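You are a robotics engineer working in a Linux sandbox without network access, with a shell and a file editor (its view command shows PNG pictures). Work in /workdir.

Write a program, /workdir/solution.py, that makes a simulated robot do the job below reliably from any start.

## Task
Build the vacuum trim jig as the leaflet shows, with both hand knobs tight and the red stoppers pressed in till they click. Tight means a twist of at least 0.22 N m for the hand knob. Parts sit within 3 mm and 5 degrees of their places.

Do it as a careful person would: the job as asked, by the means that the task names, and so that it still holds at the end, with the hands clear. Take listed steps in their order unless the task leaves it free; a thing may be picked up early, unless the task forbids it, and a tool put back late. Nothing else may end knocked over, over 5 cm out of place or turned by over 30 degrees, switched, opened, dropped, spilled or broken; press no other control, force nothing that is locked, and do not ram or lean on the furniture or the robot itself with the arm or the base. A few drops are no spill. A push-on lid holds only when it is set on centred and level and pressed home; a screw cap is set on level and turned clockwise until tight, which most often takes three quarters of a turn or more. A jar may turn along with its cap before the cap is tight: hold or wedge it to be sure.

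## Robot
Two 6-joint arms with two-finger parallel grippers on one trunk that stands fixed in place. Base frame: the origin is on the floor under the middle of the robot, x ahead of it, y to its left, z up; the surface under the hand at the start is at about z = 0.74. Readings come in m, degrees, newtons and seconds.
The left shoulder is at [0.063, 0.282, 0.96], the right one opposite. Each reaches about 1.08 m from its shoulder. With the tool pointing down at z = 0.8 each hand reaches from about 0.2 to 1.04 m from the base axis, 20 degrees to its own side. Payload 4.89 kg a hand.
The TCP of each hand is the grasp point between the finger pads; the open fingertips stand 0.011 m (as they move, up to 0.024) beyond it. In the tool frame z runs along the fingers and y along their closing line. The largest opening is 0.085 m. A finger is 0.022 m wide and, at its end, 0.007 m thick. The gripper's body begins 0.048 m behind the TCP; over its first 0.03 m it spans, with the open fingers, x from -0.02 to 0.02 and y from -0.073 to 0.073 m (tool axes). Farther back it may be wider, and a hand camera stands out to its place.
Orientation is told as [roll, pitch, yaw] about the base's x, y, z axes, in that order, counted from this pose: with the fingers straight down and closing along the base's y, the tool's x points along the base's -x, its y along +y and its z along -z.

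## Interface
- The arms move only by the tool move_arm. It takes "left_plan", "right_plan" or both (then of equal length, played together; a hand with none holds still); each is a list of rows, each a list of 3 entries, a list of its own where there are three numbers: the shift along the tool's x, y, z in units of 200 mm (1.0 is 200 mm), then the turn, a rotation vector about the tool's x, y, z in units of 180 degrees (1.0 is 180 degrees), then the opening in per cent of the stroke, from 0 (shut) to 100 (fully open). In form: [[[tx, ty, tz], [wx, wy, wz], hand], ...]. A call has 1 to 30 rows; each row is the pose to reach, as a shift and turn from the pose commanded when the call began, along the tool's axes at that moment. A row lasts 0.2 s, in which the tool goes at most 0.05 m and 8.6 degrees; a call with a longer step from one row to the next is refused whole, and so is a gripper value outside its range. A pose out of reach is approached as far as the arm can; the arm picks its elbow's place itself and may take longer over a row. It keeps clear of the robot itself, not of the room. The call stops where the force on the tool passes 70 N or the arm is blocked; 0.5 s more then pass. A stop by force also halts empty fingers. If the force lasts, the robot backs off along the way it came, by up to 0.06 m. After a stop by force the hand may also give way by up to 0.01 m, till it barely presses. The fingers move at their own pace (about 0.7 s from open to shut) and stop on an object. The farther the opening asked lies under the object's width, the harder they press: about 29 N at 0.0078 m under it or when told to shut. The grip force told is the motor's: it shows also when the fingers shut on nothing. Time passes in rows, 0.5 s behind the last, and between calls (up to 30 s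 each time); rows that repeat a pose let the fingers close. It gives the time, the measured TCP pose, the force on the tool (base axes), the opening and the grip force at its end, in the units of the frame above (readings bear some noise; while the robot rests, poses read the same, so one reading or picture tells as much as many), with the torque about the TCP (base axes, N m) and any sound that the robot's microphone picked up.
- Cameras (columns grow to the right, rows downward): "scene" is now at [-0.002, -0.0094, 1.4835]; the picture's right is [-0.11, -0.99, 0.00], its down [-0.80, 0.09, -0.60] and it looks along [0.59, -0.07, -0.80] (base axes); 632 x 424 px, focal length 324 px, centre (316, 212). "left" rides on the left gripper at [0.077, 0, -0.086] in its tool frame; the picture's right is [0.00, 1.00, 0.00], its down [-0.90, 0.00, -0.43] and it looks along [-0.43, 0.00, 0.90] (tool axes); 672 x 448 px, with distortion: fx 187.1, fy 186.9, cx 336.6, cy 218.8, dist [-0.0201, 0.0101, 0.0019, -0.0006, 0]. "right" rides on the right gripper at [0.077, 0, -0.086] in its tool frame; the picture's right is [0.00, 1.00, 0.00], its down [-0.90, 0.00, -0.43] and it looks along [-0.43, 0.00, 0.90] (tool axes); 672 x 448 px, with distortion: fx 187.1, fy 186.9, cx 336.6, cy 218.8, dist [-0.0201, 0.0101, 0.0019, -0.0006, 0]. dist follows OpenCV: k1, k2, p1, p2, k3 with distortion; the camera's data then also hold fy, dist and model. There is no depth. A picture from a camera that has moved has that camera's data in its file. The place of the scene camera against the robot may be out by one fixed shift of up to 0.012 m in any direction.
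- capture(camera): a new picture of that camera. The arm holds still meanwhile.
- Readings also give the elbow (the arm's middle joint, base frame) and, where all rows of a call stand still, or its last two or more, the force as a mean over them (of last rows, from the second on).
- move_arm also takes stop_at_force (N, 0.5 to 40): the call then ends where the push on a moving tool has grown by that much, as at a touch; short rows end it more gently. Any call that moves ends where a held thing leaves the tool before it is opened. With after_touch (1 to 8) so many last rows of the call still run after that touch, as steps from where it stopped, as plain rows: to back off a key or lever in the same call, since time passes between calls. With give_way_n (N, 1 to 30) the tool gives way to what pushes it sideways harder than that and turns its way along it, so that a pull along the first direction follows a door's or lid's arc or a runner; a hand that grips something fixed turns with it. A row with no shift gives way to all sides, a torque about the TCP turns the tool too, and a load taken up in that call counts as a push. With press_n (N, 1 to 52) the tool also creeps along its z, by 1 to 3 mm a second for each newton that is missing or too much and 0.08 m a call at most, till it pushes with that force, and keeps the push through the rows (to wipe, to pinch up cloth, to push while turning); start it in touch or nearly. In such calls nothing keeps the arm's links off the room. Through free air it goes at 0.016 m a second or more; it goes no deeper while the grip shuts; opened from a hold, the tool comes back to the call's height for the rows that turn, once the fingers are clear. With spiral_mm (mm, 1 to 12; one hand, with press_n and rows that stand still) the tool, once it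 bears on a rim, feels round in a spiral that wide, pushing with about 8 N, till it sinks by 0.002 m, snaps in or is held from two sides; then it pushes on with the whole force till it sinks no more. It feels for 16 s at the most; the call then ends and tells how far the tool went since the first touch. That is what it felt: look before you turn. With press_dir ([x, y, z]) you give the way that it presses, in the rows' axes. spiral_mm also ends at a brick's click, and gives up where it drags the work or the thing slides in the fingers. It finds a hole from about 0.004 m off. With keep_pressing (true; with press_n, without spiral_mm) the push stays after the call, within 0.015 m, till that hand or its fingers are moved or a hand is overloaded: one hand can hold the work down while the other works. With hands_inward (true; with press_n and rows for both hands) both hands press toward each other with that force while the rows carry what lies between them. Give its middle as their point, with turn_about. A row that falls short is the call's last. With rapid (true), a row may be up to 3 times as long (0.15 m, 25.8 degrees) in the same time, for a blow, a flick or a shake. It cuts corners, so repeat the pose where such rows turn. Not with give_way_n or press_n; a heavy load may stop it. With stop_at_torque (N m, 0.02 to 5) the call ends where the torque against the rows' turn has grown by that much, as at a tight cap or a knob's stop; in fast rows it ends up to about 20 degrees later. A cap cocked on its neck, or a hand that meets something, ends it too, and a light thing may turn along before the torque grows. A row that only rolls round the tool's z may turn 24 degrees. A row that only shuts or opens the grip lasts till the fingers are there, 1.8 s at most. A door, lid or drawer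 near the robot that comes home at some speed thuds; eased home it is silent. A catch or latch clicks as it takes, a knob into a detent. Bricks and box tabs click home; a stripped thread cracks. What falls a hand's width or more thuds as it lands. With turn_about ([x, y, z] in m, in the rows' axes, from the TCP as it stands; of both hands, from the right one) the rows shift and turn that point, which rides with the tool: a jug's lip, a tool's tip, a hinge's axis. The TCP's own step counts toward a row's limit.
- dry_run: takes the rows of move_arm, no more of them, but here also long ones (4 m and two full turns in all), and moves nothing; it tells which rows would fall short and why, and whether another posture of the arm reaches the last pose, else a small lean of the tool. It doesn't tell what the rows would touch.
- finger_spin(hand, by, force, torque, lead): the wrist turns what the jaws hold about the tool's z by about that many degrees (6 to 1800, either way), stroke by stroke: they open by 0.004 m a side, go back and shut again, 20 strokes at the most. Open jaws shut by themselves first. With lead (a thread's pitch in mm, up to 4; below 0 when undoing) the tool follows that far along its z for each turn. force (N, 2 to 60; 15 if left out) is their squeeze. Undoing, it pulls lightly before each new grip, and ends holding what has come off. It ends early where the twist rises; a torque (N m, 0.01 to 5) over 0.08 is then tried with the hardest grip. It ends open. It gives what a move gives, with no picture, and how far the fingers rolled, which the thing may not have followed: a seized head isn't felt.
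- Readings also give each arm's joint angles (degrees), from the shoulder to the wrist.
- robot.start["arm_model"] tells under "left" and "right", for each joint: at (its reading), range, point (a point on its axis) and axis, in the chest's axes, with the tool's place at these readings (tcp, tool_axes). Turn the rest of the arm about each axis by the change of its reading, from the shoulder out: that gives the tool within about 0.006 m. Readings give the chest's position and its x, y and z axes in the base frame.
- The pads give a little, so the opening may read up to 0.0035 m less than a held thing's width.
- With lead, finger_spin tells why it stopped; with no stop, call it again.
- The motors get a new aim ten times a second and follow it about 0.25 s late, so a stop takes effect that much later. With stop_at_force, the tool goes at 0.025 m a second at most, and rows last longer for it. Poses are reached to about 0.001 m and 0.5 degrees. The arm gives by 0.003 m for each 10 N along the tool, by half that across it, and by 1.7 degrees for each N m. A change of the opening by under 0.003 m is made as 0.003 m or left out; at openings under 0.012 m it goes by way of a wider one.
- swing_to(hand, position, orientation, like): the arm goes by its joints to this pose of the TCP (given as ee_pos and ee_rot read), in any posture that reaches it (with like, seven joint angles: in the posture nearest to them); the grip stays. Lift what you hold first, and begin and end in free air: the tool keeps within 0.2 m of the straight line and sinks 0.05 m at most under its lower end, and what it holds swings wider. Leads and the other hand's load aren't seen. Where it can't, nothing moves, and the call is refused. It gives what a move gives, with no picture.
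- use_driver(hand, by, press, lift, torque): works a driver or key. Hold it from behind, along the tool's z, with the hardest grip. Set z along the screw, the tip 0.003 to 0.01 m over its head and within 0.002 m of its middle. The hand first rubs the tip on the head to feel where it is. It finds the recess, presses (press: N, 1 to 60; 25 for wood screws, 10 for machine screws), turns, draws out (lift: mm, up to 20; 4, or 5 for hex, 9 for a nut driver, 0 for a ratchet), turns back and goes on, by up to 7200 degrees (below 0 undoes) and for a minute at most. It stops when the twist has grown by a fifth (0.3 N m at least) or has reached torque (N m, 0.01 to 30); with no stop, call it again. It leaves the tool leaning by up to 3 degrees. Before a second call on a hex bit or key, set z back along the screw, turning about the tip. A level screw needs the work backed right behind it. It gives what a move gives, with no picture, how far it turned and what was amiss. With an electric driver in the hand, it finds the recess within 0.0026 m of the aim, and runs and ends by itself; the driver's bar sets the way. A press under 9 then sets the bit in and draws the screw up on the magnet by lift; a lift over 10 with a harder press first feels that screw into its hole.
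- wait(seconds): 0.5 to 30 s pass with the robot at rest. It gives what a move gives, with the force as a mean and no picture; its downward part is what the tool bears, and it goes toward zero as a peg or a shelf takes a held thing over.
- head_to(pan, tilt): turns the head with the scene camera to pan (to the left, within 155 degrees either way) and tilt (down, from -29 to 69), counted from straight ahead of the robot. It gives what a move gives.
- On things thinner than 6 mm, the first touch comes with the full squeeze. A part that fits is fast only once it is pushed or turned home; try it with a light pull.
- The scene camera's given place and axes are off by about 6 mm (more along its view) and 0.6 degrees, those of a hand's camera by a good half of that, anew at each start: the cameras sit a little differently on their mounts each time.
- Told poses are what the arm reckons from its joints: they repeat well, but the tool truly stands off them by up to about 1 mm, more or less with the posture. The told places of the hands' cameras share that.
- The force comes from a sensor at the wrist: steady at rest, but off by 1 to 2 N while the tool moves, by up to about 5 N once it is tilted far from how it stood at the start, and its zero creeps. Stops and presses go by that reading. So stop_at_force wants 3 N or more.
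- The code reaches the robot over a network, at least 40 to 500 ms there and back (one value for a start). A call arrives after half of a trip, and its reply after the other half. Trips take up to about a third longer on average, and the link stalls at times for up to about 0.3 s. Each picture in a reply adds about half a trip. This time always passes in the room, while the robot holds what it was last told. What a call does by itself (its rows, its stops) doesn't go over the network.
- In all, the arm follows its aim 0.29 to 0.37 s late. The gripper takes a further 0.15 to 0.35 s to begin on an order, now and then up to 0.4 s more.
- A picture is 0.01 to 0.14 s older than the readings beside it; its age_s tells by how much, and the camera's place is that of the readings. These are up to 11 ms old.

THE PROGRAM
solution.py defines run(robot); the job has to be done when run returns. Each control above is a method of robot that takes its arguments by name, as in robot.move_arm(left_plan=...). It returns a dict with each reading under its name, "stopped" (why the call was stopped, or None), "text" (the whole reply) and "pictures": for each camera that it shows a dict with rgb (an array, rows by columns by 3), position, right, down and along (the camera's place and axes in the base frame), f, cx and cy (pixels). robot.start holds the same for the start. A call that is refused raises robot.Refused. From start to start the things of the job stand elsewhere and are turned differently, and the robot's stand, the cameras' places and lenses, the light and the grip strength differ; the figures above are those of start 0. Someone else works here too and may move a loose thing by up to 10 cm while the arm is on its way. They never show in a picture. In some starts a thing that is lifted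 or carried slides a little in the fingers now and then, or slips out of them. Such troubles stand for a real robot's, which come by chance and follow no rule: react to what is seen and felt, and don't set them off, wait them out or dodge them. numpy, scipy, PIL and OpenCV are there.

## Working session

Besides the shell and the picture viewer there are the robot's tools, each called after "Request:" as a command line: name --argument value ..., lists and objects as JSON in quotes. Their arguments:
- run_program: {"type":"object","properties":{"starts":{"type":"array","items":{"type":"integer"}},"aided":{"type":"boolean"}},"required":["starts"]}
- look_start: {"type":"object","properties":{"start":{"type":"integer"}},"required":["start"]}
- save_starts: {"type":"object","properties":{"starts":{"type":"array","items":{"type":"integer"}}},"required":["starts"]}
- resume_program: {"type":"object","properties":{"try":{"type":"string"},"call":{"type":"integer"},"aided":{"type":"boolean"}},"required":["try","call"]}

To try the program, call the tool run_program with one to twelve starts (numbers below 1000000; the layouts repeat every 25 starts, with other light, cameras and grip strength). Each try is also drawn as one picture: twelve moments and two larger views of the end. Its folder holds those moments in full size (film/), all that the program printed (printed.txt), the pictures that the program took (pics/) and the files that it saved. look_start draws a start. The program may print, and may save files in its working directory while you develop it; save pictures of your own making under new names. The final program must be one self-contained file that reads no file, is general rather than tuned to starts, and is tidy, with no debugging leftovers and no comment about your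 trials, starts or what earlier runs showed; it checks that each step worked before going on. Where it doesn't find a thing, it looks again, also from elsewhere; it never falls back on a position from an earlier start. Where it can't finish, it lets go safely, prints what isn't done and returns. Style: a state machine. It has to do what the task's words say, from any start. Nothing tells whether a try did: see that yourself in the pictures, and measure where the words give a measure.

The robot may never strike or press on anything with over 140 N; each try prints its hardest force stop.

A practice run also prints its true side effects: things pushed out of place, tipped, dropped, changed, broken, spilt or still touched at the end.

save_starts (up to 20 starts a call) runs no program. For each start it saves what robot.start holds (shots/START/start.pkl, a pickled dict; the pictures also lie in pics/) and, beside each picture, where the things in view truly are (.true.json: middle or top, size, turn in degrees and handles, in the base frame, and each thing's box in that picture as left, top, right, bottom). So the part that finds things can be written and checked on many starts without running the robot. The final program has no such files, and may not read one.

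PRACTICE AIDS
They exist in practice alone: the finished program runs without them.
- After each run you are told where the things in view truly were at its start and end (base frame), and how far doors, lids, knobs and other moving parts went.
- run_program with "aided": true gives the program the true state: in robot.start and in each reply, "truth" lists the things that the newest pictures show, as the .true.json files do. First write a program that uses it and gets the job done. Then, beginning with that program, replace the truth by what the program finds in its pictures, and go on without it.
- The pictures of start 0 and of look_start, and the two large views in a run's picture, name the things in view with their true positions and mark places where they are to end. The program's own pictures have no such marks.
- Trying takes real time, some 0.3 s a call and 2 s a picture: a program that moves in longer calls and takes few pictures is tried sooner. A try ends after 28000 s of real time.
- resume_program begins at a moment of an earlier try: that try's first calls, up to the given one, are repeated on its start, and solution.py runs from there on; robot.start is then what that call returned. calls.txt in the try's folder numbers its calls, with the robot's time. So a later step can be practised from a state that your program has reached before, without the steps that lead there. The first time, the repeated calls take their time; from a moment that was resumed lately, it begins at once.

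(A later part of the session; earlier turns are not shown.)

```bash
cd /workdir; cat src/k_job.py
```

```text
# ---------------------------------------------------------------- the job

PATIENCE = 20    # setbacks in a row after which the job is given up
TRIAL_OFFSETS = [np.zeros(2)] * 2 + [reach * np.array([np.cos(a), np.sin(a)]) for reach in (0.0006, 0.0012)
                                     for a in np.radians((0, 180, 90, 270, 45, 225, 135, 315))]


class Job:
    """The state machine: each state is a method that returns the next one, or None at the end."""

    def __init__(self, robot):
        self.robot, self.arms = robot, [Arm(robot, hand) for hand in HANDS]
        self.scene = self.bench = self.arm = self.failure = None
        self.step = self.part = self.transfer = self.seat = self.drop = self.goal = self.shelf = None
        self.grip = self.stroke_start = self.idle_torque = None
        self.views, self.unclicked, self.within_reach, self.snags = [], [], set(), Counter()
        self.setbacks = self.doubts = self.knocks = self.scans = self.trials = self.strokes = 0

    def run(self, state):
        while state:
            for arm in self.arms:
                arm.headroom = self.headroom(state)
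            checkpoint(self, state)  #D
            try:
                state = state()
            except (Upset, self.robot.Refused) as upset:
                note('UPSET', upset)  #D
                state = self.recover if self.setback(str(upset)) < 2 * PATIENCE else None
        if self.failure:
            undone = self.bench.open_seats if self.bench else [(step, None) for step in LEAFLET]
            print(f'Not done ({self.failure}):', ', '.join(step.kind for step, _ in undone))

    def setback(self, why, weight=1):
        self.setbacks += weight
        note('SETBACK', self.setbacks, why)  #D
        if self.setbacks > PATIENCE:
            self.failure = self.failure or why
        return self.setbacks

    # ---- moving and looking

    def headroom(self, state):
        """How high the hands keep over known things: a part that is lost, or that they ran into, may lie on top."""
        missing = set(self.bench.missing()) if self.scans and state in (self.search, self.survey) else set()
        return max(0.085 * bool(missing - set(SMALL)), 0.04 * bool(missing), 0.03 * min(self.knocks, 4))

    def obstacles(self, but=None):
        return self.bench.obstacles(but) if self.bench else []

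    def take_over(self, arm):
        """Makes an arm the working one; the other goes out of its way."""
        if self.arm not in (None, arm):
            self.go(self.arm.home)
        self.arm = arm

    def go(self, goal):
        self.arm.travel(goal, self.obstacles(self.arm.load))

    def look_at(self, point, height, slant, arms=None, **wishes):
        """A new view of a point by a hand camera, in a list that is empty if there is no place for one."""
        ways = [(*arm.viewpoint(point, height, slant, self.obstacles(), **wishes), arm) for arm in arms or self.arms]
        _, tool, arm = min(ways, key=lambda way: way[0] + 1.2 * (way[2] is not self.arm))
        if tool is None:
            return []
        self.take_over(arm)
        self.go(tool)
        return [arm.look()]

    def look_round(self, point, count, height):
        views = []
        for _ in range(count):
            views += self.look_at(point, point[2] + height, 20, earlier=views)
        return views

    def scan(self, arm):
        """Views of all of the bench that is nearest to an arm, from other places at each scan."""
        views, aside = [], 0.065 * (self.scans % 2)
        for k, x in enumerate(np.arange(-0.39 - aside, 0.46, 0.13)):
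            for y in (-0.2, -0.04, 0.13)[::(-1) ** k]:
                point = apply(self.bench.frame, (x, y - aside / 2, 0))
                if arm is min(self.arms, key=lambda arm: np.linalg.norm((point - arm.kinematics.shoulder)[:2])):
                    views += self.look_at(point, TABLE + 0.15, 6, [arm])
        return views

    # ---- states: getting to know the bench

    def find_base(self):
        for arm in self.arms:
            self.take_over(arm)
        self.go(self.arm.home)
        self.arm = None
        zone = Region(pose(TABLE * UP), (0.25, 1.15), (-0.85, 0.85))
        for head in (None, (0, 50), (25, 45), (-25, 45)):
            if head:
                self.robot.head_to(pan=head[0], tilt=head[1])
            self.scene = View(self.robot.capture(camera='scene')['pictures']['scene'], Camera())
            self.scene.camera.balance([self.scene], zone.points(0.02).reshape(-1, 3))
            guesses = find_flat([self.scene], ['base'], np.eye(4), 0.025, zone, 3, [])
            if guesses and guesses[0][0].borne_out:
                self.bench = Bench(guesses[0][1], self.scene)
                return self.calibrate_cameras
        self.failure = 'the base was not found'
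        return self.finish

    def calibrate_cameras(self):
        """Finds the base exactly, and by it the places of the hands' cameras; each then scans its side."""
        bench, base = self.bench, self.bench.base
        self.arms = [arm for arm in self.arms if np.linalg.norm((base.middle - arm.kinematics.shoulder)[:2]) < 0.97]
        self.views, rough = [], base.pose
        for arm in self.arms:
            self.take_over(arm)
            views = []
            for x, spin in ((0, 0), (0.1, 120), (0, 60), (0, -60), (-0.1, -120)):
                views += self.look_at(apply(bench.frame, (x, -0.03, 0)), TABLE + 0.16, 6, [arm], spins=[spin])
            arm.camera.balance(views, bench.region(0.45, -0.26, 0.2).points(0.02).reshape(-1, 3))
            guesses = find_flat(views[:1], ['base'], np.eye(4), 0.025, bench.region(0.28, -0.2, 0.2), 2, [])
            if not guesses:
                raise Upset('a hand camera does not show the base')
            calibrate(views, [guesses[0][1]], (20, 15, 11, 8, 6, 4, 3, 2, 1.4, 1.4))
            turns = [Thing('base', guesses[0][1].pose @ flat_pose(0, 0, 0, yaw)) for yaw in (0, 180)]
            base.pose = max(turns, key=lambda thing: Rating(views, thing).evidence).pose
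            note('mount', (inverse(CAMERA_MOUNT) @ arm.camera.mount)[:3, 3] * 1e3, 'base', base.pose[:3, 3] * 1e3, yaw_of(base.pose), Rating(views, base).edges)  #D
            if Rating(views, base).edges < IN_SIGHT:
                arm.camera = Camera()
                raise Upset('a hand camera could not be calibrated')
            if arm is self.arms[0]:
                alike = min((thing.pose for thing in turns), key=lambda T: gap(T, rough)[1])
                self.scene.tool = alike @ inverse(rough) @ self.scene.tool
                bench.set_frame(self.scene)
            self.views += views + self.scan(arm)
        return self.survey

    def survey(self):
        """Finds the parts in a scan of the bench; where some are missing, notes the spots that want a closer look."""
        views = self.views or [view for arm in self.arms for view in self.scan(arm)]
        self.views, self.scans = [], self.scans + 1
        bench, region = self.bench, self.bench.round_about(self.bench.base.middle, 1)
        bench.recognise(views, region, close=False)
        if bench.missing():
            fresh = [view.discounting(bench.things()) for view in views]
            bench.hints = loose_spots(fresh, bench.things(), region, len(bench.missing()) + 3 * self.scans)
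        return self.choose

    def search(self):
        """Looks closely round a spot where something may have changed."""
        spot = self.bench.hints.pop(0)
        spot = np.r_[spot[:2], top_of(self.bench.built, spot[None])[0] + 0.015]
        note('search', apply(inverse(self.bench.frame), spot) * 1e3)  #D
        views = self.look_round(spot, 3, 0.08)
        if views and (found := self.bench.fallen_into_seat(views)):
            self.part, self.seat = found
            note('IN ITS SEAT', self.part.kind)  #D
            self.bench.loose.append(self.part)
            self.bench.doubted = []
            return self.verify
        if views:
            self.bench.recognise(views, self.bench.round_about(spot, 0.14), close=True)
        return self.choose

    # ---- states: taking a part

    def choose(self):
        if self.failure or not self.bench.open_seats:
            return self.finish
        if self.bench.hints:
            return self.search
        if self.unclicked:
            return self.press
        kind = self.bench.open_seats[0][0].kind
        mine = [thing for thing in self.bench.loose if self.shut_in(thing)] or [t for t in self.bench.loose if t.kind == kind]
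        if not mine:
            self.setback(f'no {kind} was found', 3)
            return self.survey
        self.part = min(mine, key=lambda thing: self.snags[thing] + gap(thing.pose, self.bench.base.pose)[0])
        self.step = self.bench.step_for(self.part)
        return self.inspect if self.part.kind in SMALL else self.plan

    def shut_in(self, part):
        """Whether the jig will have grown to keep the hands from a part when its turn comes: it is then moved early."""
        bench = self.bench
        if part in self.within_reach or not bench.step_for(part) or not bench.foreseen(part):
            return False
        fixed = [thing for thing in self.obstacles(part) if thing not in bench.loose]
        costs = (Stop(face_grasps(part.kind), symmetric(part.kind, part.pose), 0, self.arms, fixed + more).cost.min()
                 for more in (bench.foreseen(part), []))
        if self.snags[part] < 2 and (then := next(costs)) > 5 and then > next(costs) + 4:
            return True
        self.within_reach.add(part)
        return False

    def inspect(self):
        """Close looks at a small part, for what it is and just how it lies."""
        bench, part, others = self.bench, self.part, self.bench.things(self.part)
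        upright = part.pose[2, 2] > 0.999
        views = [view.discounting(others) for view in self.look_round(part.middle, 2 if upright else 3, 0.06)]
        if not views:
            return self.plan
        guesses = [settled(views, Thing(part.kind, part.pose.copy()), others)]
        if not upright or guesses[0].rating.edges < 0.6:
            guesses += identify(views, part.middle, sorted({step.kind for step, _ in bench.open_seats} & set(SMALL)), others)
        best = max(guesses, key=lambda guess: guess.worth * (1 if guess.thing.kind == part.kind else 0.7))
        note('inspect', part.kind, 'moved %.1f %.1f' % (np.linalg.norm(part.middle - best.thing.middle) * 1e3, angle_between(part.pose[:3, 2], best.thing.pose[:3, 2])), 'tilt %.0f' % angle_between(best.thing.pose[:3, 2], UP), ' '.join('%s %.0f/%.2f' % (g.thing.kind, g.worth, g.rating.edges) for g in guesses))  #D
        keep('inspect', views, others + [best.thing])  #D
        if best.worth > 12 and best.thing.kind == part.kind:
            part.pose = best.thing.pose
            return self.plan
        self.setback(f'the {part.kind} is not where it was')
        for thing in [part] + [t for t in bench.loose if t.kind == best.thing.kind != part.kind and best.worth > 12]:
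            self.bench.lose(thing)
        return self.choose

    def plan(self):
        """Picks the arm, the grasp and the seat; or a place to put the part down, where one grasp won't do."""
        bench, part, step, obstacles = self.bench, self.part, self.step, self.obstacles(self.part)
        screwed = part.kind == 'knob'
        drops = np.arange({'gasket': 0.004, 'long wall': 0.002}.get(part.kind, 0), step.drop + 1e-4, 0.003)
        ends = [(seat, drop, T) for mine, seat in bench.open_seats if mine is step for drop in drops
                for T in symmetric(part.kind, shifted(bench.base.pose @ seat, drop * UP), screwed) if T[2, 2] > 0]
        source = Stop(face_grasps(part.kind), symmetric(part.kind, part.pose), 0, self.arms, obstacles)
        early, obstacles = bench.foreseen(part), obstacles + bench.foreseen(part)
        target = Stop(face_grasps(part.kind), np.array([end[2] for end in ends]), [150 * end[1] for end in ends],
                      self.arms, obstacles, screwed)
        self.transfer = Transfer(source, target)
        self.seat, self.drop, _ = ends[self.transfer.choice]
        cost, region = np.inf if early else self.transfer.cost, bench.region(0.42, -0.225, 0.2)
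        if cost > 7 and np.isfinite(source.cost.min() + target.cost.min()):
            leg, whole = relay_transfer(part.kind, source, target, self.arms, obstacles, region)
            if whole < cost:
                self.transfer, self.seat, cost = leg, None, whole
        if cost > 14 and part.kind in SMALL and np.isfinite(target.cost.min()) and source.cost.min() > 4:
            leg = pinch_transfer(part, self.arms, self.obstacles(part), region)
            if leg and leg.cost + 10 < cost:
                self.transfer, self.seat, cost = leg, None, leg.cost
        way = self.transfer
        note('plan', part.kind, way.arm.hand, 'cost %.1f' % cost, 'tilts %.0f %.0f' % tuple(angle_between((T @ way.grasp)[:3, 2], -UP) for T in (way.start, way.end)), 'w', way.grasps.width, 'seat', 'ASIDE %.0f' % angle_between(way.end[:3, 2], UP) if self.seat is None else self.seat[:3, 3] * 1e3, 'drop', self.drop)  #D
        if np.isfinite(cost):
            part.pose = way.start
            return self.fetch
        self.snags[part] += 1
        if part in bench.cramped:
            return self.drag
        bench.cramped.add(part)
        return self.choose

    def drag(self):
        """Draws a part that the fingers can't get round into the open, with the shut fingertips on its top."""
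        bench, part = self.bench, self.part
        self.setback(f'the hand finds no way to take the {part.kind}', 2)
        movable = [thing for thing in bench.loose if thing.kind != 'rack']
        way = drag_transfer(part, self.arms, self.obstacles(part), movable, bench.region(0.45, -0.225, 0.2))
        if way and np.isfinite(way.cost):
            arm, shift = way.arm, (way.end - way.start)[:3, 3]
            note('DRAG', part.kind, arm.hand, shift * 1e3, 'cost %.1f' % way.cost)  #D
            self.take_over(arm)
            arm.opening = 0
            self.go(shifted(way.start @ way.grasp, 0.012 * UP))
            if arm.lower(0.03, (0.002, 1), 4):
                rows = paced([arm.aim, shifted(arm.aim, shift)], (0.01, 1))
                arm.play(rows, press_n=7, press_dir=(-arm.aim[2, :3]).tolist())
                part.pose = way.end
            arm.move(shifted(arm.aim, 0.045 * UP))
        bench.lose(part)
        return self.choose

    def widest_opening(self, tool, width):
        """The widest opening round a part that keeps the fingers clear of its neighbours."""
        for space in np.arange(WIDEST_GAP, LEAST_GAP, -0.001):
            if hand_room(self.arm, *hand_hull(width, width + 2 * space), tool[None], self.obstacles(self.part))[0] > 0.002:
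                return width + 2 * space
        return width + 2 * LEAST_GAP

    def fetch(self):
        part, way, arm, others = self.part, self.transfer, self.transfer.arm, self.bench.things(self.part)
< truncated lines 276-277 >
...rasps.width)
        self.go(backed_off(part.pose @ way.grasp, 0.045))
        view, before = arm.look().discounting(others), part.pose
        refine([view], [part], NUDGED, NEAR, others)
        rating = Rating([view], part, others)
        note('fetch', part.kind, 'moved %.1f %.1f' % (gap(before, part.pose)[0] * 1e3, gap(before, part.pose)[1]), 'edges %.2f colour %.2f len %.0f' % (rating.edges, rating.colour, rating.length))  #D
        keep('fetch', [view], self.bench.things())  #D
        if rating.length > 10 and rating.edges < (FAINT if part.kind in SMALL else IN_SIGHT) - 0.05 * self.doubts:
            self.doubts += 1
            self.setback(f'the {part.kind} is not where it was')
            self.bench.lose(part)
            return self.choose
        tool = part.pose @ way.grasp
        if not arm.feel([backed_off(tool, 0.03), tool], SLOW, 6):
            arm.play([0])
            note('gripped %.1f for %.1f' % (arm.width * 1e3, way.grasps.width * 1e3), arm.reading[arm.hand + '_grip_force'])  #D
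            if max(way.grasps.width - way.grasps.leeway, 0.004) < arm.width < way.grasps.width + 0.0025:
                self.grip = arm.width
                arm.load, arm.hold = part, pose((inverse(arm.tool) @ tool)[:3, 3] * (1, 0, 1)) @ inverse(way.grasp)
                self.shelf = way.end if self.seat is None else None
                return self.set_aside if self.seat is None else self.carry
        arm.shunned.append(tool)
        self.snags[part] += 1
        self.setback(f'the fingers did not get hold of the {part.kind}')
        self.let_go()
        self.bench.hints.append(part.middle)
        return self.choose

    def check_hold(self, view):
        """Measures how the part sits between the fingers."""
        arm, part, others = self.arm, self.part, self.bench.things(self.part)
        if arm.width < self.grip - 0.004:
            raise Upset(f'the {part.kind} has left the fingers')
        part.pose = held_pose(view, part, others)
        note('hold', (inverse(view.tool) @ part.pose - arm.hold)[:3, 3] * 1e3, np.degrees(rotvec((inverse(view.tool) @ part.pose)[:3, :3] @ arm.hold[:3, :3].T)))  #D
        arm.hold = inverse(view.tool) @ part.pose
        keep('hold', [view], self.bench.things())  #D

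    def let_go(self):
        arm = self.arm
        opening = self.widest_opening(arm.tool, round(arm.width + 0.001, 3))
        arm.load = None
        arm.play([opening, *paced([arm.aim, backed_off(arm.aim, 0.045)], GENTLE)], rapid=True)

    def set_aside(self):
        """Puts the part down on the bench: where the plan says, or else wherever the present hold allows."""
        arm, part, obstacles = self.arm, self.part, self.obstacles(self.part)
        self.setback(f'the {part.kind} had to be put down too often')
        if self.shelf is None:
            self.shelf = way_down(arm, self.transfer.grasps, self.transfer.start, obstacles, self.bench.region(0.42, -0.225, 0.2))
        self.go(shifted(self.shelf, 0.025 * UP) @ inverse(arm.hold))
        self.check_hold(arm.look())
        tool = self.shelf @ inverse(arm.hold)
        if not arm.kinematics.reaches(tool) or hand_room(arm, *hand_hull(arm.width, arm.width), tool[None], obstacles)[0] < -0.001:
            tool = shifted(arm.aim, -0.025 * UP)
        arm.feel([shifted(tool, 0.012 * UP), shifted(tool, -0.001 * UP)], (0.003, 3), 4)
        note('aside', part.kind, 'foot %.1f' % ((part.corners[:, 2].min() - TABLE) * 1e3), arm.force)  #D
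        self.let_go()
        part.pose = shifted(part.pose, (top_of(obstacles, part.middle[None])[0] - part.corners[:, 2].min()) * UP)
        self.shelf = None
        if part.kind not in SMALL:
            self.bench.hints.append(part.middle)
            self.bench.put_down = part
        return self.choose

    # ---- states: fitting a part

    def tool_for(self, goal, height):
        """The tool's pose that holds the part at a height over a goal."""
        return shifted(set_on(self.part.kind, self.part.pose, goal), height * UP) @ inverse(self.arm.hold)

    def height_over(self, goal):
        """How far the highest point of the part's foot stands over its seat."""
        corners = self.part.corners
        foot = corners[(corners - self.part.middle) @ self.part.pose[:3, 2] * np.sign(self.part.pose[2, 2])
                       < -self.part.shape.middle[2] + 0.001]
        return foot[:, 2].max() - goal[2, 3]

    def carry(self):
        self.go(shifted(self.transfer.end, (self.step.entry - self.drop + 0.012) * UP) @ inverse(self.arm.hold))
        return self.aim

    def aim(self):
        """Brings the part right over its seat; after tries that failed, a little to one side after another."""
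        arm, part, step, bench = self.arm, self.part, self.step, self.bench
        view = arm.look()
        self.check_hold(view)
        if bench.jig_in(view)[0] < 60:
            arm.move(shifted(arm.aim, bench.frame[:3, :3] @ (0, -0.08, 0.01)))
            view = arm.look()
        self.goal = bench.sight_seat(view, step, self.seat)
        offset = TRIAL_OFFSETS[self.trials % len(TRIAL_OFFSETS)] * (2 if part.kind == 'knob' else 1)
        tool = self.tool_for(shifted(self.goal, self.goal[:3, :2] @ offset), step.entry + 0.002)
        low = self.tool_for(self.goal, min(self.drop + 0.004, step.entry - 0.003))
        if not arm.kinematics.reaches(low) or hand_room(arm, *hand_hull(arm.width, arm.width), low[None], self.obstacles(part))[0] < -0.001:
            note('BAD HOLD')  #D
            return self.set_aside
        if gap(arm.aim, tool)[0] > 0.02 or gap(arm.aim, tool)[1] > 4:
            arm.move(shifted(tool, 0.012 * UP))
        if part.kind in SMALL and not self.trials and arm.feel([tool], (0.003, 2), 4):
            note('HANGS LOW %.1f' % ((arm.tool[2, 3] - tool[2, 3]) * 1e3))  #D
            arm.hold = inverse(arm.tool) @ shifted(part.pose, (step.entry - self.height_over(self.goal)) * UP)
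            part.pose = arm.tool @ arm.hold
            return self.withdraw
        arm.settle(tool, step.guides + (part.pose[2, 2] < 0) * 2 * part.shape.middle)
        return self.thread if part.kind == 'knob' else self.insert

    def insert(self):
        arm, part, step, goal = self.arm, self.part, self.step, self.goal
        rep = lambda tag: note(tag, 'part off', (inverse(goal) @ part.pose)[:3, 3] * 1e3, np.degrees(rotvec((inverse(goal) @ part.pose)[:3, :3])), 'F', arm.force, 'T', arm.torque)  #D
        rep('over')  #D
        arm.lower(self.height_over(goal) - max(step.entry - 0.004, self.drop), CREEP, 4)
        rep('entered')  #D
        if self.height_over(goal) < step.entry - 0.001:
            arm.lower(self.height_over(goal) - self.drop, (0.003, 1), 8)
            rep('home')  #D
            self.check_hold(arm.look())
            note('height %.1f' % (self.height_over(goal) * 1e3))  #D
            if self.height_over(goal) < step.entry - 0.002:
                return self.draw_near if part.kind == 'nest' else self.release
        return self.withdraw

    def withdraw(self):
        note('RETRY', self.part.kind)  #D
        way = self.goal[2, 3] + self.step.entry + 0.008 - self.part.corners[:, 2].min()
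        self.arm.move(shifted(self.arm.aim, way * UP), SLOW)
        self.trials += 1
        if self.trials > 2 * len(TRIAL_OFFSETS):
            self.failure = f'the {self.part.kind} does not go in'
        return self.set_aside if self.failure or self.trials % 7 == 0 else self.aim

    def draw_near(self):
        """Slides the jig by its nest, a little, if a hand could not stand upright over one of the studs."""
        bench = self.bench
        tools = [pose(apply(bench.base.pose, seat[:3, 3] + 0.055 * UP), FINGERS_DOWN)
                 for step, seat in bench.open_seats if step.kind == 'knob']
        others = [thing for thing in self.obstacles(self.part) if thing not in bench.built]
        shift = shift_into_reach(bench.base, bench.frame[:3, 3], np.array(tools), self.arms, others)
        note('shift', shift * 1e3)  #D
        if shift.any():
            before = self.arm.tool
            self.arm.feel([shifted(self.arm.aim, shift)], (0.003, 1), 30)
            bench.move_jig(self.arm.tool @ inverse(before) @ bench.base.pose)
        return self.release

    def stroke(self, degrees, pace, **options):
        """Turns the hand about the stud, clockwise, and follows the thread down."""
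        shares = np.linspace(0, 1, int(np.ceil(abs(degrees) / pace)) + 1)[1:]
        return self.arm.play([shifted(turned_about(self.arm.aim, self.goal[:3, 3], -share * degrees),
                                      -share * degrees / 360 * PITCH * UP) for share in shares], **options)

    def thread(self):
        """Sets the knob on its stud and gives it half a turn; a light pull tells whether the thread has taken."""
        arm = self.arm
        free, self.idle_torque = arm.force[2], arm.torque[2]
        arm.lower(0.007, CREEP, 4)
        note('touch', (inverse(self.goal) @ self.part.pose)[:3, 3] * 1e3)  #D
        grip = shifted(self.goal, (self.step.entry - 0.0007) * UP) @ self.transfer.grasp
        self.stroke_start, self.strokes = shifted(arm.aim, (grip[2, 3] - arm.aim[2, 3]) * UP), 1
        self.stroke(180, 8, press_n=4, press_dir=(-arm.aim[2, :3]).tolist())
        down = arm.aim
        arm.move(shifted(down, 0.005 * UP), CREEP)
        note('pull %.1f' % (arm.force[2] - free))  #D
        if arm.force[2] - free < -3:
            arm.play([shifted(down, 0.001 * UP)])
            return self.tighten
        arm.move(shifted(arm.aim, 0.006 * UP))
        self.stroke(-180, 15, rapid=True)
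        self.trials += 1
        return self.withdraw

    def tighten(self):
        """A half turn from a new grip; once the twist rises, small steps till the knob is tight."""
        arm, part = self.arm, self.part
        start = shifted(self.stroke_start, -min(self.strokes * PITCH / 2, 0.006) * UP)

        def turned():
            return (yaw_of(start) - yaw_of(arm.aim) + 45) % 360 - 45

        arm.load = None
        back = [turned_about(arm.aim, self.goal[:3, 3], share * turned()) for share in np.arange(1, 10) / 10]
        arm.play([KNOB_SWING, *back, start, start, 0], rapid=True)
        if abs(arm.width - self.transfer.grasps.width) > 0.004:
            raise Upset('the knob has left its stud')
        self.strokes += 1
        twists = [0]
        if self.stroke(180 - turned(), 15, stop_at_torque=0.16, rapid=True):
            while turned() < 174 and max(twists) < TIGHT and len(twists) < 30:
                self.stroke(6, 6)
                twists.append(arm.torque[2] - self.idle_torque)
                if len(twists) > 4 and max(twists[:-3]) > max(0.26, max(twists[-3:]) - 0.005):
                    twists.append(TIGHT)
        note('stroke', self.strokes, 'turned %.0f' % turned(), np.array(twists), 'twist %.2f' % (arm.torque[2] - self.idle_torque), arm.force, 'w %.1f' % (arm.width * 1e3))  #D
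        part.pose = set_on('knob', arm.tool @ arm.hold, self.goal)
        if max(twists) >= TIGHT:
            return self.release
        if self.strokes > 18:
            raise Upset('the knob does not get tight')
        return self.tighten

    def release(self):
        self.let_go()
        return self.verify

    def verify(self):
        """Checks that the part sits in its seat; if not, it counts as loose again. A knob has shown it by its twist."""
        bench, part, others = self.bench, self.part, self.bench.things(self.part)
        small, views = part.kind in SMALL, []
        for second in (False, True):
            for view in self.look_round(part.middle, 1, 0.07) if second else [self.arm.look()]:
                seen = bench.sight_jig(view)
                views.append(view.discounting(others) if small else view)
                meant = set_on(part.kind, part.pose, seen @ self.seat)
                free, level = Thing(part.kind, meant), Thing(part.kind, meant)
                refine(views[-1:], [free], spread(0.002, 1.5), NEAR, others)
                refine(views[-1:], [level], IN_SEAT, NEAR, others)
                rating = Rating(views[-1:], free, others)
                note('SEATED', part.kind, (free.pose - meant)[:3, 3] @ seen[:3, :3] * 1e3, np.degrees(rotvec(free.pose[:3, :3] @ meant[:3, :3].T)), 'level', (level.pose - meant)[:3, 3] @ seen[:3, :3] * 1e3, 'edges %.2f colour %.2f' % (rating.edges, rating.colour))  #D
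                keep('seated', [view], others + [free])  #D
                in_place = rating.edges > (FAINT if small else IN_SIGHT) and max(np.divide(gap(free.pose, meant), (0.0027, 4))) < 1
                if in_place or part.kind == 'knob':
                    part.pose = bench.base.pose @ inverse(seen) @ (level.pose if rating.edges > IN_SIGHT else meant)
                    bench.build_in(part, self.seat, inverse(seen) @ meant)
                    self.setbacks = self.doubts = self.knocks = self.trials = 0
                    self.unclicked += [part] * (part.kind == 'stopper')
                    return self.choose
        self.setback(f'the {part.kind} does not sit in its seat')
        refine(views, [part], FREE, WIDE, others)
        if Rating(views, part, others).edges < IN_SIGHT:
            self.bench.lose(part)
        return self.choose

    def press(self):
        """Pushes a stopper home with the shut fingertips till it is heard to click."""
        arm, stopper = self.arm, self.unclicked[0]
        tool = press_pose(arm, stopper, self.obstacles(stopper))
        arm.opening = 0
        self.go(shifted(tool, 0.01 * UP))
        arm.feel([shifted(tool, -0.016 * UP)], (0.002, 1), min(32 + 4 * self.setbacks, 40))
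        note('press height %.1f' % ((arm.tool[2, 3] - tool[2, 3]) * 1e3), arm.force, 'tilt %.0f' % angle_between(tool[:3, 2], -UP))  #D
        if any(sound in arm.reading['text'].partition('heard')[2] for sound in ('snap', 'click')):
            self.unclicked.remove(stopper)
            self.setbacks = 0
        else:
            self.setback('a stopper does not click', 4)
        arm.move(shifted(tool, 0.03 * UP))
        return self.choose

    # ---- states: troubles, and the end

    def recover(self):
        """After a knock, a slip or a surprise: the hand draws back, and that place is looked at anew."""
        arm = self.arm
        if arm is None:
            return self.finish if self.failure else self.find_base
        if arm.load and arm.width < self.grip - 0.004:
            self.bench.lose(arm.load, surely=True)
            arm.load = None
        elif self.scans:
            self.bench.hints.append(arm.tool[:3, 3])
            self.knocks += bool(arm.reading['stopped'])
        if not arm.load:
            arm.opening = min(arm.width + 0.006, STROKE)
        arm.move(backed_off(arm.aim, 0.04), SLOW)
        self.shelf = None
        return self.set_aside if arm.load else self.choose if self.scans or self.failure else self.find_base

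    def finish(self):
        if self.arm:
            self.go(self.arm.home)
```

```bash
cd /workdir; cat src/j_job.py; cat src/i_arm.py
```

```text
# ---------------------------------------------------------------- the leaflet

class Step:
    """A step of the leaflet: a kind of part and its seats on the base (x, y, z in mm, and yaw).

    The part meets its guides when it is entry mm over its seat, and may be let go up to drop mm over it.
    It meets them at the points that lie span from its middle, and its hosts are the parts that guide it.
    """

    def __init__(self, kind, seats, entry, drop=0, span=(0, 0), hosts=()):
        self.kind, self.entry, self.drop, self.hosts = kind, entry * MM, drop * MM, hosts
        self.seats = [flat_pose(x * MM, y * MM, z * MM, yaw) for x, y, z, yaw in seats]
        self.guides = np.outer((-MM, MM), (*span, 0))


def pair(x, y, z):
    return [(-x, y, z, 0), (x, y, z, 0)]


LEAFLET = [Step('ball', pair(153, -66, 11), 14, 9), Step('bushing', pair(153, 66, 9.5), 15.5, 6),
           Step('long wall', [(0, 52, 17, 180), (0, -52, 17, 0)], 8, 2, (130, 0)),
           Step('hose wall', [(115, 0, 25, 0)], 55, 0, (0, 48), ['long wall']),
           Step('baffle', [(0, 0, 25, 0)], 55, 0, (0, 48), ['long wall']),
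           Step('plain wall', [(-115, 0, 25, 0)], 55, 0, (0, 48), ['long wall']),
           Step('gasket', [(0, 0, 80, 0)], 33, 13, (80, 0)), Step('nest', [(0, 0, 84, 0)], 29, 0, (80, 0)),
           Step('ring', pair(80, 0, 96), 17, 12), Step('knob', pair(80, 0, 106), 7),
           Step('dowel', pair(28, 0, 100), 12, 3, hosts=['nest']), Step('stopper', pair(62, -32, 87), 9, 3, hosts=['nest']),
           Step('crown', [(0, 0, 112, 0)], 22, 0, (28, 0), ['dowel'])]
PITCH, TIGHT = 0.00125, 0.31    # the studs' thread, and the twist in N m that a knob is given


# ---------------------------------------------------------------- what is where

IN_HAND = spread((0.002, 0.0003, 0.002), (0.7, 5, 0.5))
IN_SEAT = spread((0.001, 0.001, 0.0003), (0.2, 0.2, 0.5))
PUT_DOWN = spread((0.005, 0.005, 0.0005), (0.3, 0.3, 4))
SEEN_ANEW = spread((0.005, 0.005, 0.0005), (0.06, 0.06, 2))
IN_SIGHT, FAINT = 0.42, 0.24    # the least share of its edges that a close view shows of a thing, and of a small dull one


class Bench:
    """The jig as far as it is built, and all else that lies on the bench."""

    def __init__(self, base, scene):
        self.base, self.built, self.loose = base, [base], []
        self.open_seats = [(step, seat) for step in LEAFLET for seat in step.seats]
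        self.seats = {}         # for each built part: its pose on the base as the leaflet has it
        self.last = {}          # for each kind: how the part lay that was lost last
        self.hints = []         # spots that want a close look
        self.doubted = []       # lost parts that may yet stand where they were
        self.put_down = None    # a part that has not been looked at since it left the hand
        self.cramped = set()    # parts that no grasp was found for
        self.set_frame(scene)

    def set_frame(self, scene):
        """The bench's frame lies under the base, with its front towards the robot."""
        self.frame = self.base.pose @ flat_pose(0, 0, 0, 180 * (self.base.pose[0, 1] < 0))
        self.fixtures = [find_leaflet(scene, self.frame)]

    def things(self, but=None):
        return [thing for thing in self.built + self.fixtures + self.loose if thing is not but]

    def obstacles(self, but=None):
        """What the hands keep clear of; the backdrop gives way as far as a part lies within it, or needs more room."""
        depth = max([apply(inverse(self.frame), thing.corners)[:, 1].max() for thing in self.loose if thing is but], default=0)
        depth = np.clip(depth - 0.2, 0, 0.07) + 0.03 * (but in self.cramped)
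        return self.things(but) + self.doubted + [Thing('backdrop', self.frame @ pose((0, depth, 0)))]

    def step_for(self, part):
        return next((step for step, _ in self.open_seats if step.kind == part.kind), None)

    def foreseen(self, part):
        """The parts that are to be built in before a part's turn comes, as they will stand then."""
        earlier = takewhile(lambda entry: entry[0].kind != part.kind, self.open_seats)
        return [Thing(step.kind, self.base.pose @ seat) for step, seat in earlier]

    def region(self, half, front, back):
        return Region(self.frame, (-half, half), (front, back))

    def round_about(self, point, half):
        """The part of the bench's working area that lies round a point."""
        x, y, _ = apply(inverse(self.frame), point)
        return Region(self.frame, np.clip((x - half, x + half), -0.54, 0.54), np.clip((y - half, y + half), -0.285, 0.235))

    def missing(self):
        wanted = Counter(['rack'] + [step.kind for step, _ in self.open_seats])
        return list((wanted - Counter(thing.kind for thing in self.loose)).elements())

    def lose(self, part, surely=False):
        """Takes a part to lie at an unknown place near the one where it was last."""
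        note('LOST', part.kind)  #D
        self.loose.remove(part)
        self.doubted += [] if surely else [part]
        self.last[part.kind] = part.pose
        self.hints.append(part.middle)

    def recognise(self, views, region, close):
        """Drops the things that have left a region, and adds the missing ones that lie there."""
        self.regain_jig(views, region)
        for thing in [thing for thing in self.loose if region.holds(thing.middle)]:
            others = self.things(thing)
            if has_gone(views, thing, others):
                self.lose(thing)
            elif thing is self.put_down:
                was = thing.pose  #D
                refine(views, [thing], PUT_DOWN, WIDE, others)
                thing.pose = way_round(views, thing, [thing.kind], {thing.kind: thing.pose}, others)[1].pose
                note('put down', thing.kind, gap(was, thing.pose), 'edges %.2f' % Rating(views, thing, others).edges)  #D
        self.doubted, self.put_down = [], None
        before = len(self.loose)  #D
        wanted = views, self.missing(), self.things(), region.widened(0.06)
        large = find_fallen(*wanted, self.last) if close else find_large(*wanted)
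        if len(self.fixtures) == 1:
            self.fixtures += [Thing('rest', shifted(thing.pose, -0.014 * UP)) for thing in large if thing.kind == 'gasket']
        self.loose += large
        self.loose += find_small(views, [kind for kind in self.missing() if kind in SMALL], self.things(), region)
        for t in self.loose[before:]: note('found', t.kind, apply(inverse(self.frame), t.middle) * 1e3, 'tilt %.0f' % angle_between(t.pose[:3, 2], UP))  #D
        self.hints = self.hints if self.missing() else []
        note('missing', self.missing())  #D
        keep('survey', views, self.things())  #D

    def move_jig(self, T):
        """Takes the base to stand at a new pose, with all that is built on it."""
        change = flat_pose(*T[:2, 3], TABLE, yaw_of(T)) @ inverse(self.base.pose)
        for thing in self.built:
            thing.pose = change @ thing.pose

    def regain_jig(self, views, region):
        """Finds the jig anew, by its topmost flat part, if the views show that it has been moved."""
        top = [thing for thing in self.built if thing.kind in ('base', 'gasket', 'nest')][-1]
        probe = Thing(top.kind, top.pose)
        if has_gone(views, probe, self.things(top)):
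            foot = top.pose[2, 3] - TABLE
            level = foot + {'base': 0.025, 'gasket': 0.004, 'nest': 0.012}[top.kind]
            found = [thing for rating, thing in find_flat(views, [top.kind], pose(foot * UP), level, region.widened(0.15), 2, [])
                     if rating.borne_out and gap(thing.pose, top.pose)[1] < 90]
            probe = found[0] if found else top
            note('JIG MOVED', gap(probe.pose, top.pose))  #D
        self.move_jig(probe.pose @ inverse(top.pose) @ self.base.pose)

    def jig_in(self, view):
        """The length of the jig's edges that a view should show, and the share of them that it does show."""
        ratings = [Rating([view], thing, self.things(thing)) for thing in self.built if thing.kind not in SMALL]
        length = sum(rating.length for rating in ratings)
        return length, sum(rating.length * rating.edges for rating in ratings) / max(length, 1)

    def sight_jig(self, view):
        """Follows the jig; gives the base's pose as this view shows it, which takes in the arm's own error here."""
        group, before = [Thing(thing.kind, thing.pose) for thing in self.built], self.base.pose
        refine([view], group, SEEN_ANEW, WIDE, self.fixtures + self.loose)
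        self.move_jig(group[0].pose)
        length, share = self.jig_in(view)
        D = inverse(before) @ group[0].pose; note('base seen', D[:3, 3] * 1e3, np.degrees(rotvec(D[:3, :3])), 'length %.0f edges %.2f' % (length, share))  #D
        if length > 100 and share < 0.35:
            self.move_jig(before)
            raise Upset('the jig is not where it was')
        return group[0].pose

    def sight_seat(self, view, step, seat):
        """The pose that a part is to take, going by the base and by the parts that guide it."""
        seen = self.sight_jig(view)
        jig = flat_pose(*seen[:3, 3], yaw_of(seen))
        goal = flat_pose(*apply(seen, seat[:3, 3]), yaw_of(seen @ seat))
        planned, actual = [], []
        for host in self.built:
            if host.kind in step.hosts:
                meant = jig @ self.seats[host]
                found = Thing(host.kind, seen @ inverse(self.base.pose) @ host.pose)
                refine([view], [found], IN_SEAT, NEAR, self.things(host), found.pose[:3, :3])
                guide = np.clip(apply(inverse(meant), goal[:3, 3] + step.entry * UP),
                                host.shape.corners.min(0), host.shape.corners.max(0))
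                planned.append(apply(meant, guide)[:2])
                actual.append(apply(found.pose, guide)[:2])
                note('  host', host.kind, (actual[-1] - planned[-1]) @ jig[:2, :2] * 1e3, 'edges %.2f' % Rating([view], found, self.things(host)).edges)  #D
        if planned:
            lines = [complex(*(points[-1] - points[0])) for points in (actual, planned)]
            goal = twisted(goal, np.r_[np.mean(actual, 0) - np.mean(planned, 0), 0, 0, 0,
                                       np.angle(lines[0] * lines[1].conjugate())], goal[:3, 3])
        return goal

    def fallen_into_seat(self, views):
        """A lost part that the views show in a seat that is to be filled next, and that seat; or None."""
        step, things = self.open_seats[0][0], self.things()
        if step.kind in self.missing() and step.kind != 'knob':
            views = [view.discounting(things) for view in views]
            for seat in [seat for mine, seat in self.open_seats if mine is step]:
                part = Thing(step.kind, self.base.pose @ seat)
                refine(views, [part], IN_SEAT, NEAR, things)
                rating = Rating(views, part, things)
                if rating.edges > IN_SIGHT and rating.length > 25:
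                    return part, seat

    def build_in(self, part, seat, meant):
        self.loose.remove(part)
        self.built.append(part)
        self.seats[part] = meant
        self.open_seats = [entry for entry in self.open_seats if entry[1] is not seat]


def set_on(kind, T, goal):
    """The pose at a goal that a part at a pose takes with the least turn."""
    if kind in ROUND + ('knob',):
        if kind in TWO_ENDED and T[2, 2] < 0:
            goal = goal @ pose(2 * SHAPES[kind].middle, turn('x', 180))
        return pose(goal[:3, 3], aligning(T[:3, 2], goal[:3, 2]) @ T[:3, :3])
    return min(symmetric(kind, goal), key=lambda S: gap(S, T)[1])


def held_pose(view, part, others):
    """The pose of a part between the pads: as it was, unless the view clearly shows that it has slid or swung."""
    small = part.kind in SMALL
    view, clear = (view.discounting(others), 0.6) if small else (view, IN_SIGHT)
    axes, swing = view.tool[:3, :3], min(0.006 / part.shape.radius, 0.2)

    def attempt(slide, reaches):
        x, z, pitch = slide
        trial = Thing(part.kind, twisted(part.pose, np.r_[axes @ (x, 0, z), pitch * axes[:, 1]], apply(view.tool, (0, 0, 0.012))))
        refine([view], [trial], IN_HAND, reaches, others, axes)
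        distance, angle = gap(trial.pose, part.pose)
        return Rating([view], trial, others).edges - 5 * distance - angle / 400, trial.pose

    worth, T = attempt((0, 0, 0), NEAR)
    note('held %.2f' % worth)  #D
    if worth > clear:
        return T
    slides = product((-0.01, -0.005, 0, 0.005, 0.01), (-0.004, 0, 0.004, 0.009), np.arange(-3, 4) * swing)
    best, T = max((attempt(slide, (5, 3, 1.8, 1.4)) for slide in slides), key=lambda entry: entry[0])
    note('SLID? %.2f -> %.2f' % (worth, best), gap(T, part.pose))  #D
    return T if best > max(clear, worth + 0.12) else part.pose


# ---------------------------------------------------------------- moving an arm

STROKE = 0.085
BRISK, GENTLE, SLOW, CREEP = (0.08, 18), (0.05, 12), (0.005, 2), (0.0015, 1)    # m and degrees a row


class Upset(Exception):
    """Something has happened that the running state can't go on from."""


def between(A, B, share):
    return pose(A[:3, 3] + share * (B[:3, 3] - A[:3, 3]), A[:3, :3] @ from_rotvec(share * rotvec(A[:3, :3].T @ B[:3, :3])))


def paced(path, pace):
    """Rows along a path that start and end gently."""
    effort = np.r_[0, np.cumsum([max(np.divide(gap(a, b), pace)) for a, b in pairwise(path)])]
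    shares = np.linspace(0, 1, int(1.5 * effort[-1]) + 2)[1:-1]
    marks = np.interp(shares ** 2 * (3 - 2 * shares) * effort[-1], effort, np.arange(len(path)))
    return [between(path[int(mark)], path[int(mark) + 1], mark % 1) for mark in marks] + [path[-1]]


class Arm:
    """One arm with its camera, the pose and opening that it was last told, and what it holds."""

    def __init__(self, robot, hand):
        self.robot, self.hand, self.reading = robot, hand, robot.start
        self.kinematics, self.camera = Kinematics(hand, robot.start), Camera()
        self.aim, self.opening = self.tool, STROKE
        self.load = self.hold = None
        self.shunned = []    # poses at which a grasp has failed
        self.headroom = 0    # kept over all known things, against what may lie on them unseen
        self.home = self.kinematics.tool(np.array([95 * self.kinematics.side, 0.3, TABLE + 0.31, 0, 0, 0]))

    @property
    def tool(self):
        turned = Rotation.from_euler('xyz', self.reading[self.hand + '_ee_rot'], degrees=True)
        return pose(self.reading[self.hand + '_ee_pos'], turned.as_matrix() @ FINGERS_DOWN)

    @property
    def width(self):
        return self.reading[self.hand + '_width']

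    @property
    def force(self):
        return np.array(self.reading[self.hand + '_ft_force'])

    @property
    def torque(self):
        return np.array(self.reading[self.hand + '_torque'])

    def play(self, steps, **options):
        """Goes through poses and openings, one a row; tells whether the touch or twist that was asked for came."""
        for first in range(0, len(steps), 30):
            goal, rows = self.aim, []
            for step in steps[first:first + 30]:
                goal, self.opening = (step, self.opening) if np.ndim(step) else (goal, float(np.clip(step, 0, STROKE)))
                change = inverse(self.aim) @ goal
                rows.append([(change[:3, 3] / 0.2).tolist(), (rotvec(change[:3, :3]) / np.pi).tolist(),
                             100 * self.opening / STROKE])
            self.reading = self.robot.move_arm(**{self.hand + '_plan': rows}, **options)
            stopped = self.reading['stopped']
            drifted = 'rapid' in options and max(np.divide(gap(self.tool, goal), (0.001, 0.6))) > 1
            replaced = stopped or 'press_n' in options or 'out of reach' in self.reading['text']
            self.aim = self.tool if drifted or replaced else goal
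            note('   play', self.hand[0], len(rows), options, 'off', (self.tool - goal)[:3, 3] * 1e3, 'F', self.force, 'w %.1f' % (self.width * 1e3), (self.reading['stopped'] or '').replace('the force on the tool changed by as much as was asked', 'FORCE').split('; the commanded')[0], extra(self.reading))  #D
            if self.load:
                self.load.pose = self.tool @ self.hold
            if stopped and 'asked' not in stopped:
                raise Upset(stopped)
            if stopped:
                return True
        return False

    def move(self, goal, pace=GENTLE):
        """Goes straight to a pose through free air."""
        self.play(paced([self.aim, goal], pace), rapid=True)

    def feel(self, path, pace, force):
        """Goes evenly along a path; tells whether it met something."""
        rows = []
        for start, end in pairwise([self.aim, *path]):
            count = int(max(np.divide(gap(start, end), pace))) + 1
            rows += [between(start, end, (k + 1) / count) for k in range(count)]
        return self.play(rows, stop_at_force=force)

    def settle(self, goal, points):
        """Goes to a pose so closely that these points of the load stand right over their places.

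        The arm makes no step under a millimetre, so it comes up to the pose again and again till it lands well.
        """
        points, middle = apply(self.hold, points), apply(self.hold, np.mean(points, 0))
        self.move(goal)
        for count in range(1, 14):
            miss = np.linalg.norm((apply(goal, points) - apply(self.tool, points))[:, :2], axis=1).max()
            note('   settle %d %.2f' % (count, miss * 1e3))  #D
            if miss < (0.3 + 0.025 * count) * MM:
                return
            error = np.r_[(apply(goal, middle) - apply(self.tool, middle))[:2], 0, 0, 0,
                          rotvec(goal[:3, :3] @ self.tool[:3, :3].T)[2]]
            aim = twisted(self.aim, error / min(count, 3), apply(self.tool, middle))
            away = twisted(aim, spread((0.002, 0.002, 0.003), (0, 0, 1.2)), aim[:3, 3])
            self.play([away, away, aim])

    def lower(self, way, pace, force):
        return self.feel([shifted(self.aim, -way * UP)], pace, force)

    def look(self):
        view = View(self.robot.capture(camera=self.hand)['pictures'][self.hand], self.camera, self.width)
        if self.load:
            self.load.pose = view.tool @ self.hold
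        return view

    def room(self, tools, obstacles):
        """The room that hand and load have to spare at each of the tool's poses."""
        width, tools = round(self.width, 3), pose(-self.headroom * UP) @ tools
        room = hand_room(self, *hand_hull(*sorted((width, width if self.load else round(self.opening, 3)))), tools, obstacles)
        return np.minimum(room, clearance(self.load.shape.hull, tools @ self.hold, obstacles).min(0)) if self.load else room

    def within_reach(self, stances):
        """The poses of stances, each drawn in or pushed out as far as the arm needs to take it."""
        shifts = np.outer(sorted(np.arange(-150, 151) * 0.002, key=abs), (0, 1, 0, 0, 0, 0))
        first = (self.kinematics.slack(stances[:, None] + shifts) >= -0.002).argmax(1)
        return np.array([self.kinematics.tool(stance) for stance in stances + shifts[first]])

    def route(self, goal, obstacles):
        """The legs of a way to a pose: up, across and down, as low as clears the obstacles."""
        start, end = (self.kinematics.stance(T) for T in (self.aim, goal))
        shares = np.linspace(0, 1, int(max(gap(self.aim, goal)[0] / 0.015, np.abs(end - start).max() / 6)) + 3)[:, None]
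        line = np.array([self.kinematics.tool(stance) for stance in start + shares * (end - start)])
        line[:, :3, 3] = self.aim[:3, 3] + shares * (goal[:3, 3] - self.aim[:3, 3])
        line = self.kinematics.stance(line)
        hang = max(self.tool[2, 3] - self.load.corners[:, 2].min(), 0.024) if self.load else 0.024
        ways = []
        lowest = max(TABLE + 0.07 + hang, (max if self.headroom else min)(start[2], end[2]))
        for height in lowest + np.arange(0, 0.24, 0.015):
            raised = line.copy()
            raised[:, 2] = np.maximum(line[:, 2], height)
            across = self.within_reach(raised)
            ways.append((min(self.room(across, obstacles).min(), 0.007) - 0.002 * height, raised, across))
            if ways[-1][0] >= 0.007 - 0.002 * height:
                break
        _, raised, across = max(ways, key=lambda way: way[0])
        up, down = (self.within_reach(np.linspace(a, b, 12)) for a, b in ((start, raised[0]), (raised[-1], end)))
        note('  route %.3f room %.1f' % (raised[:, 2].max(), 1e3 * self.room(across, obstacles).min()), end)  #D
        return [self.aim, *up[1:]], across, [*down[:-1], goal]

    def travel(self, goal, obstacles):
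        """Goes to a pose over the obstacles; where unseen things may lie about, it feels its way down."""
        *legs, down = self.route(goal, obstacles)
        wary, calls = self.headroom and down[0][2, 3] > goal[2, 3] + 0.001, [[]]
        for leg in legs + ([] if wary else [down]):
            rows = paced(leg, GENTLE if self.load else BRISK) if max(gap(leg[0], leg[-1])) > 1e-4 else []
            if len(calls[-1]) + len(rows) > 30:
                calls.append([])
            calls[-1] += rows
        for rows in calls:
            self.play(rows, rapid=True)
        if wary and self.feel(down[1:], (0.04, 8), 12):
            raise Upset('the hand has met something')

    def viewpoint(self, point, height, slant, obstacles, spins=range(-150, 151, 30), earlier=()):
        """Cost and pose of the best view of a point, slant degrees off the fingers' line, unlike the earlier views."""
        way = point - self.kinematics.shoulder
        pan = np.degrees(np.arctan2(way[1], way[0])) + 9 * self.kinematics.side
        tools, costs = [], []
        for lean, spin, rise in product((-24, -12, 0, 12, 24, 36), spins, (0, 0.03, 0.07, 0.15)):
            R = turn('z', pan) @ turn('y', -lean) @ turn('z', spin) @ FINGERS_DOWN
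            sight, offset = R @ turn('y', -slant)[:, 2], R @ CAMERA_MOUNT[:3, 3]
            eye = point + sight * (height + rise + offset[2] - point[2]) / sight[2]
            tools.append(pose(eye - offset, R))
            alike = max((ramp(angle_between(eye - point, view.eye - point), 45, 0) for view in earlier), default=0)
            costs.append(abs(lean) / 40 + rise / 0.05 + 3 * alike + 2 * ramp(sight[2], -0.8, -0.5))
        tools, stances = np.array(tools), self.kinematics.stance(np.array(tools))
        costs = np.array(costs) + np.abs(stances[:, 5] - self.kinematics.stance(self.aim)[5]) / 400
        around = point + np.r_[np.eye(3), -np.eye(3)[:2]] * 0.008
        others = [thing for thing in obstacles if not thing.touches(point, 0.002)]
        usable = np.flatnonzero(self.kinematics.slack(stances) > 0)
        usable = usable[self.room(tools[usable], obstacles) > 0.006]
        hidden = [hidden_by(others, around, (tools[k] @ CAMERA_MOUNT)[:3, 3]).mean() for k in usable]
        return min(zip(costs[usable] + 6 * np.array(hidden), tools[usable]), key=lambda way: way[0], default=(np.inf, None))
```

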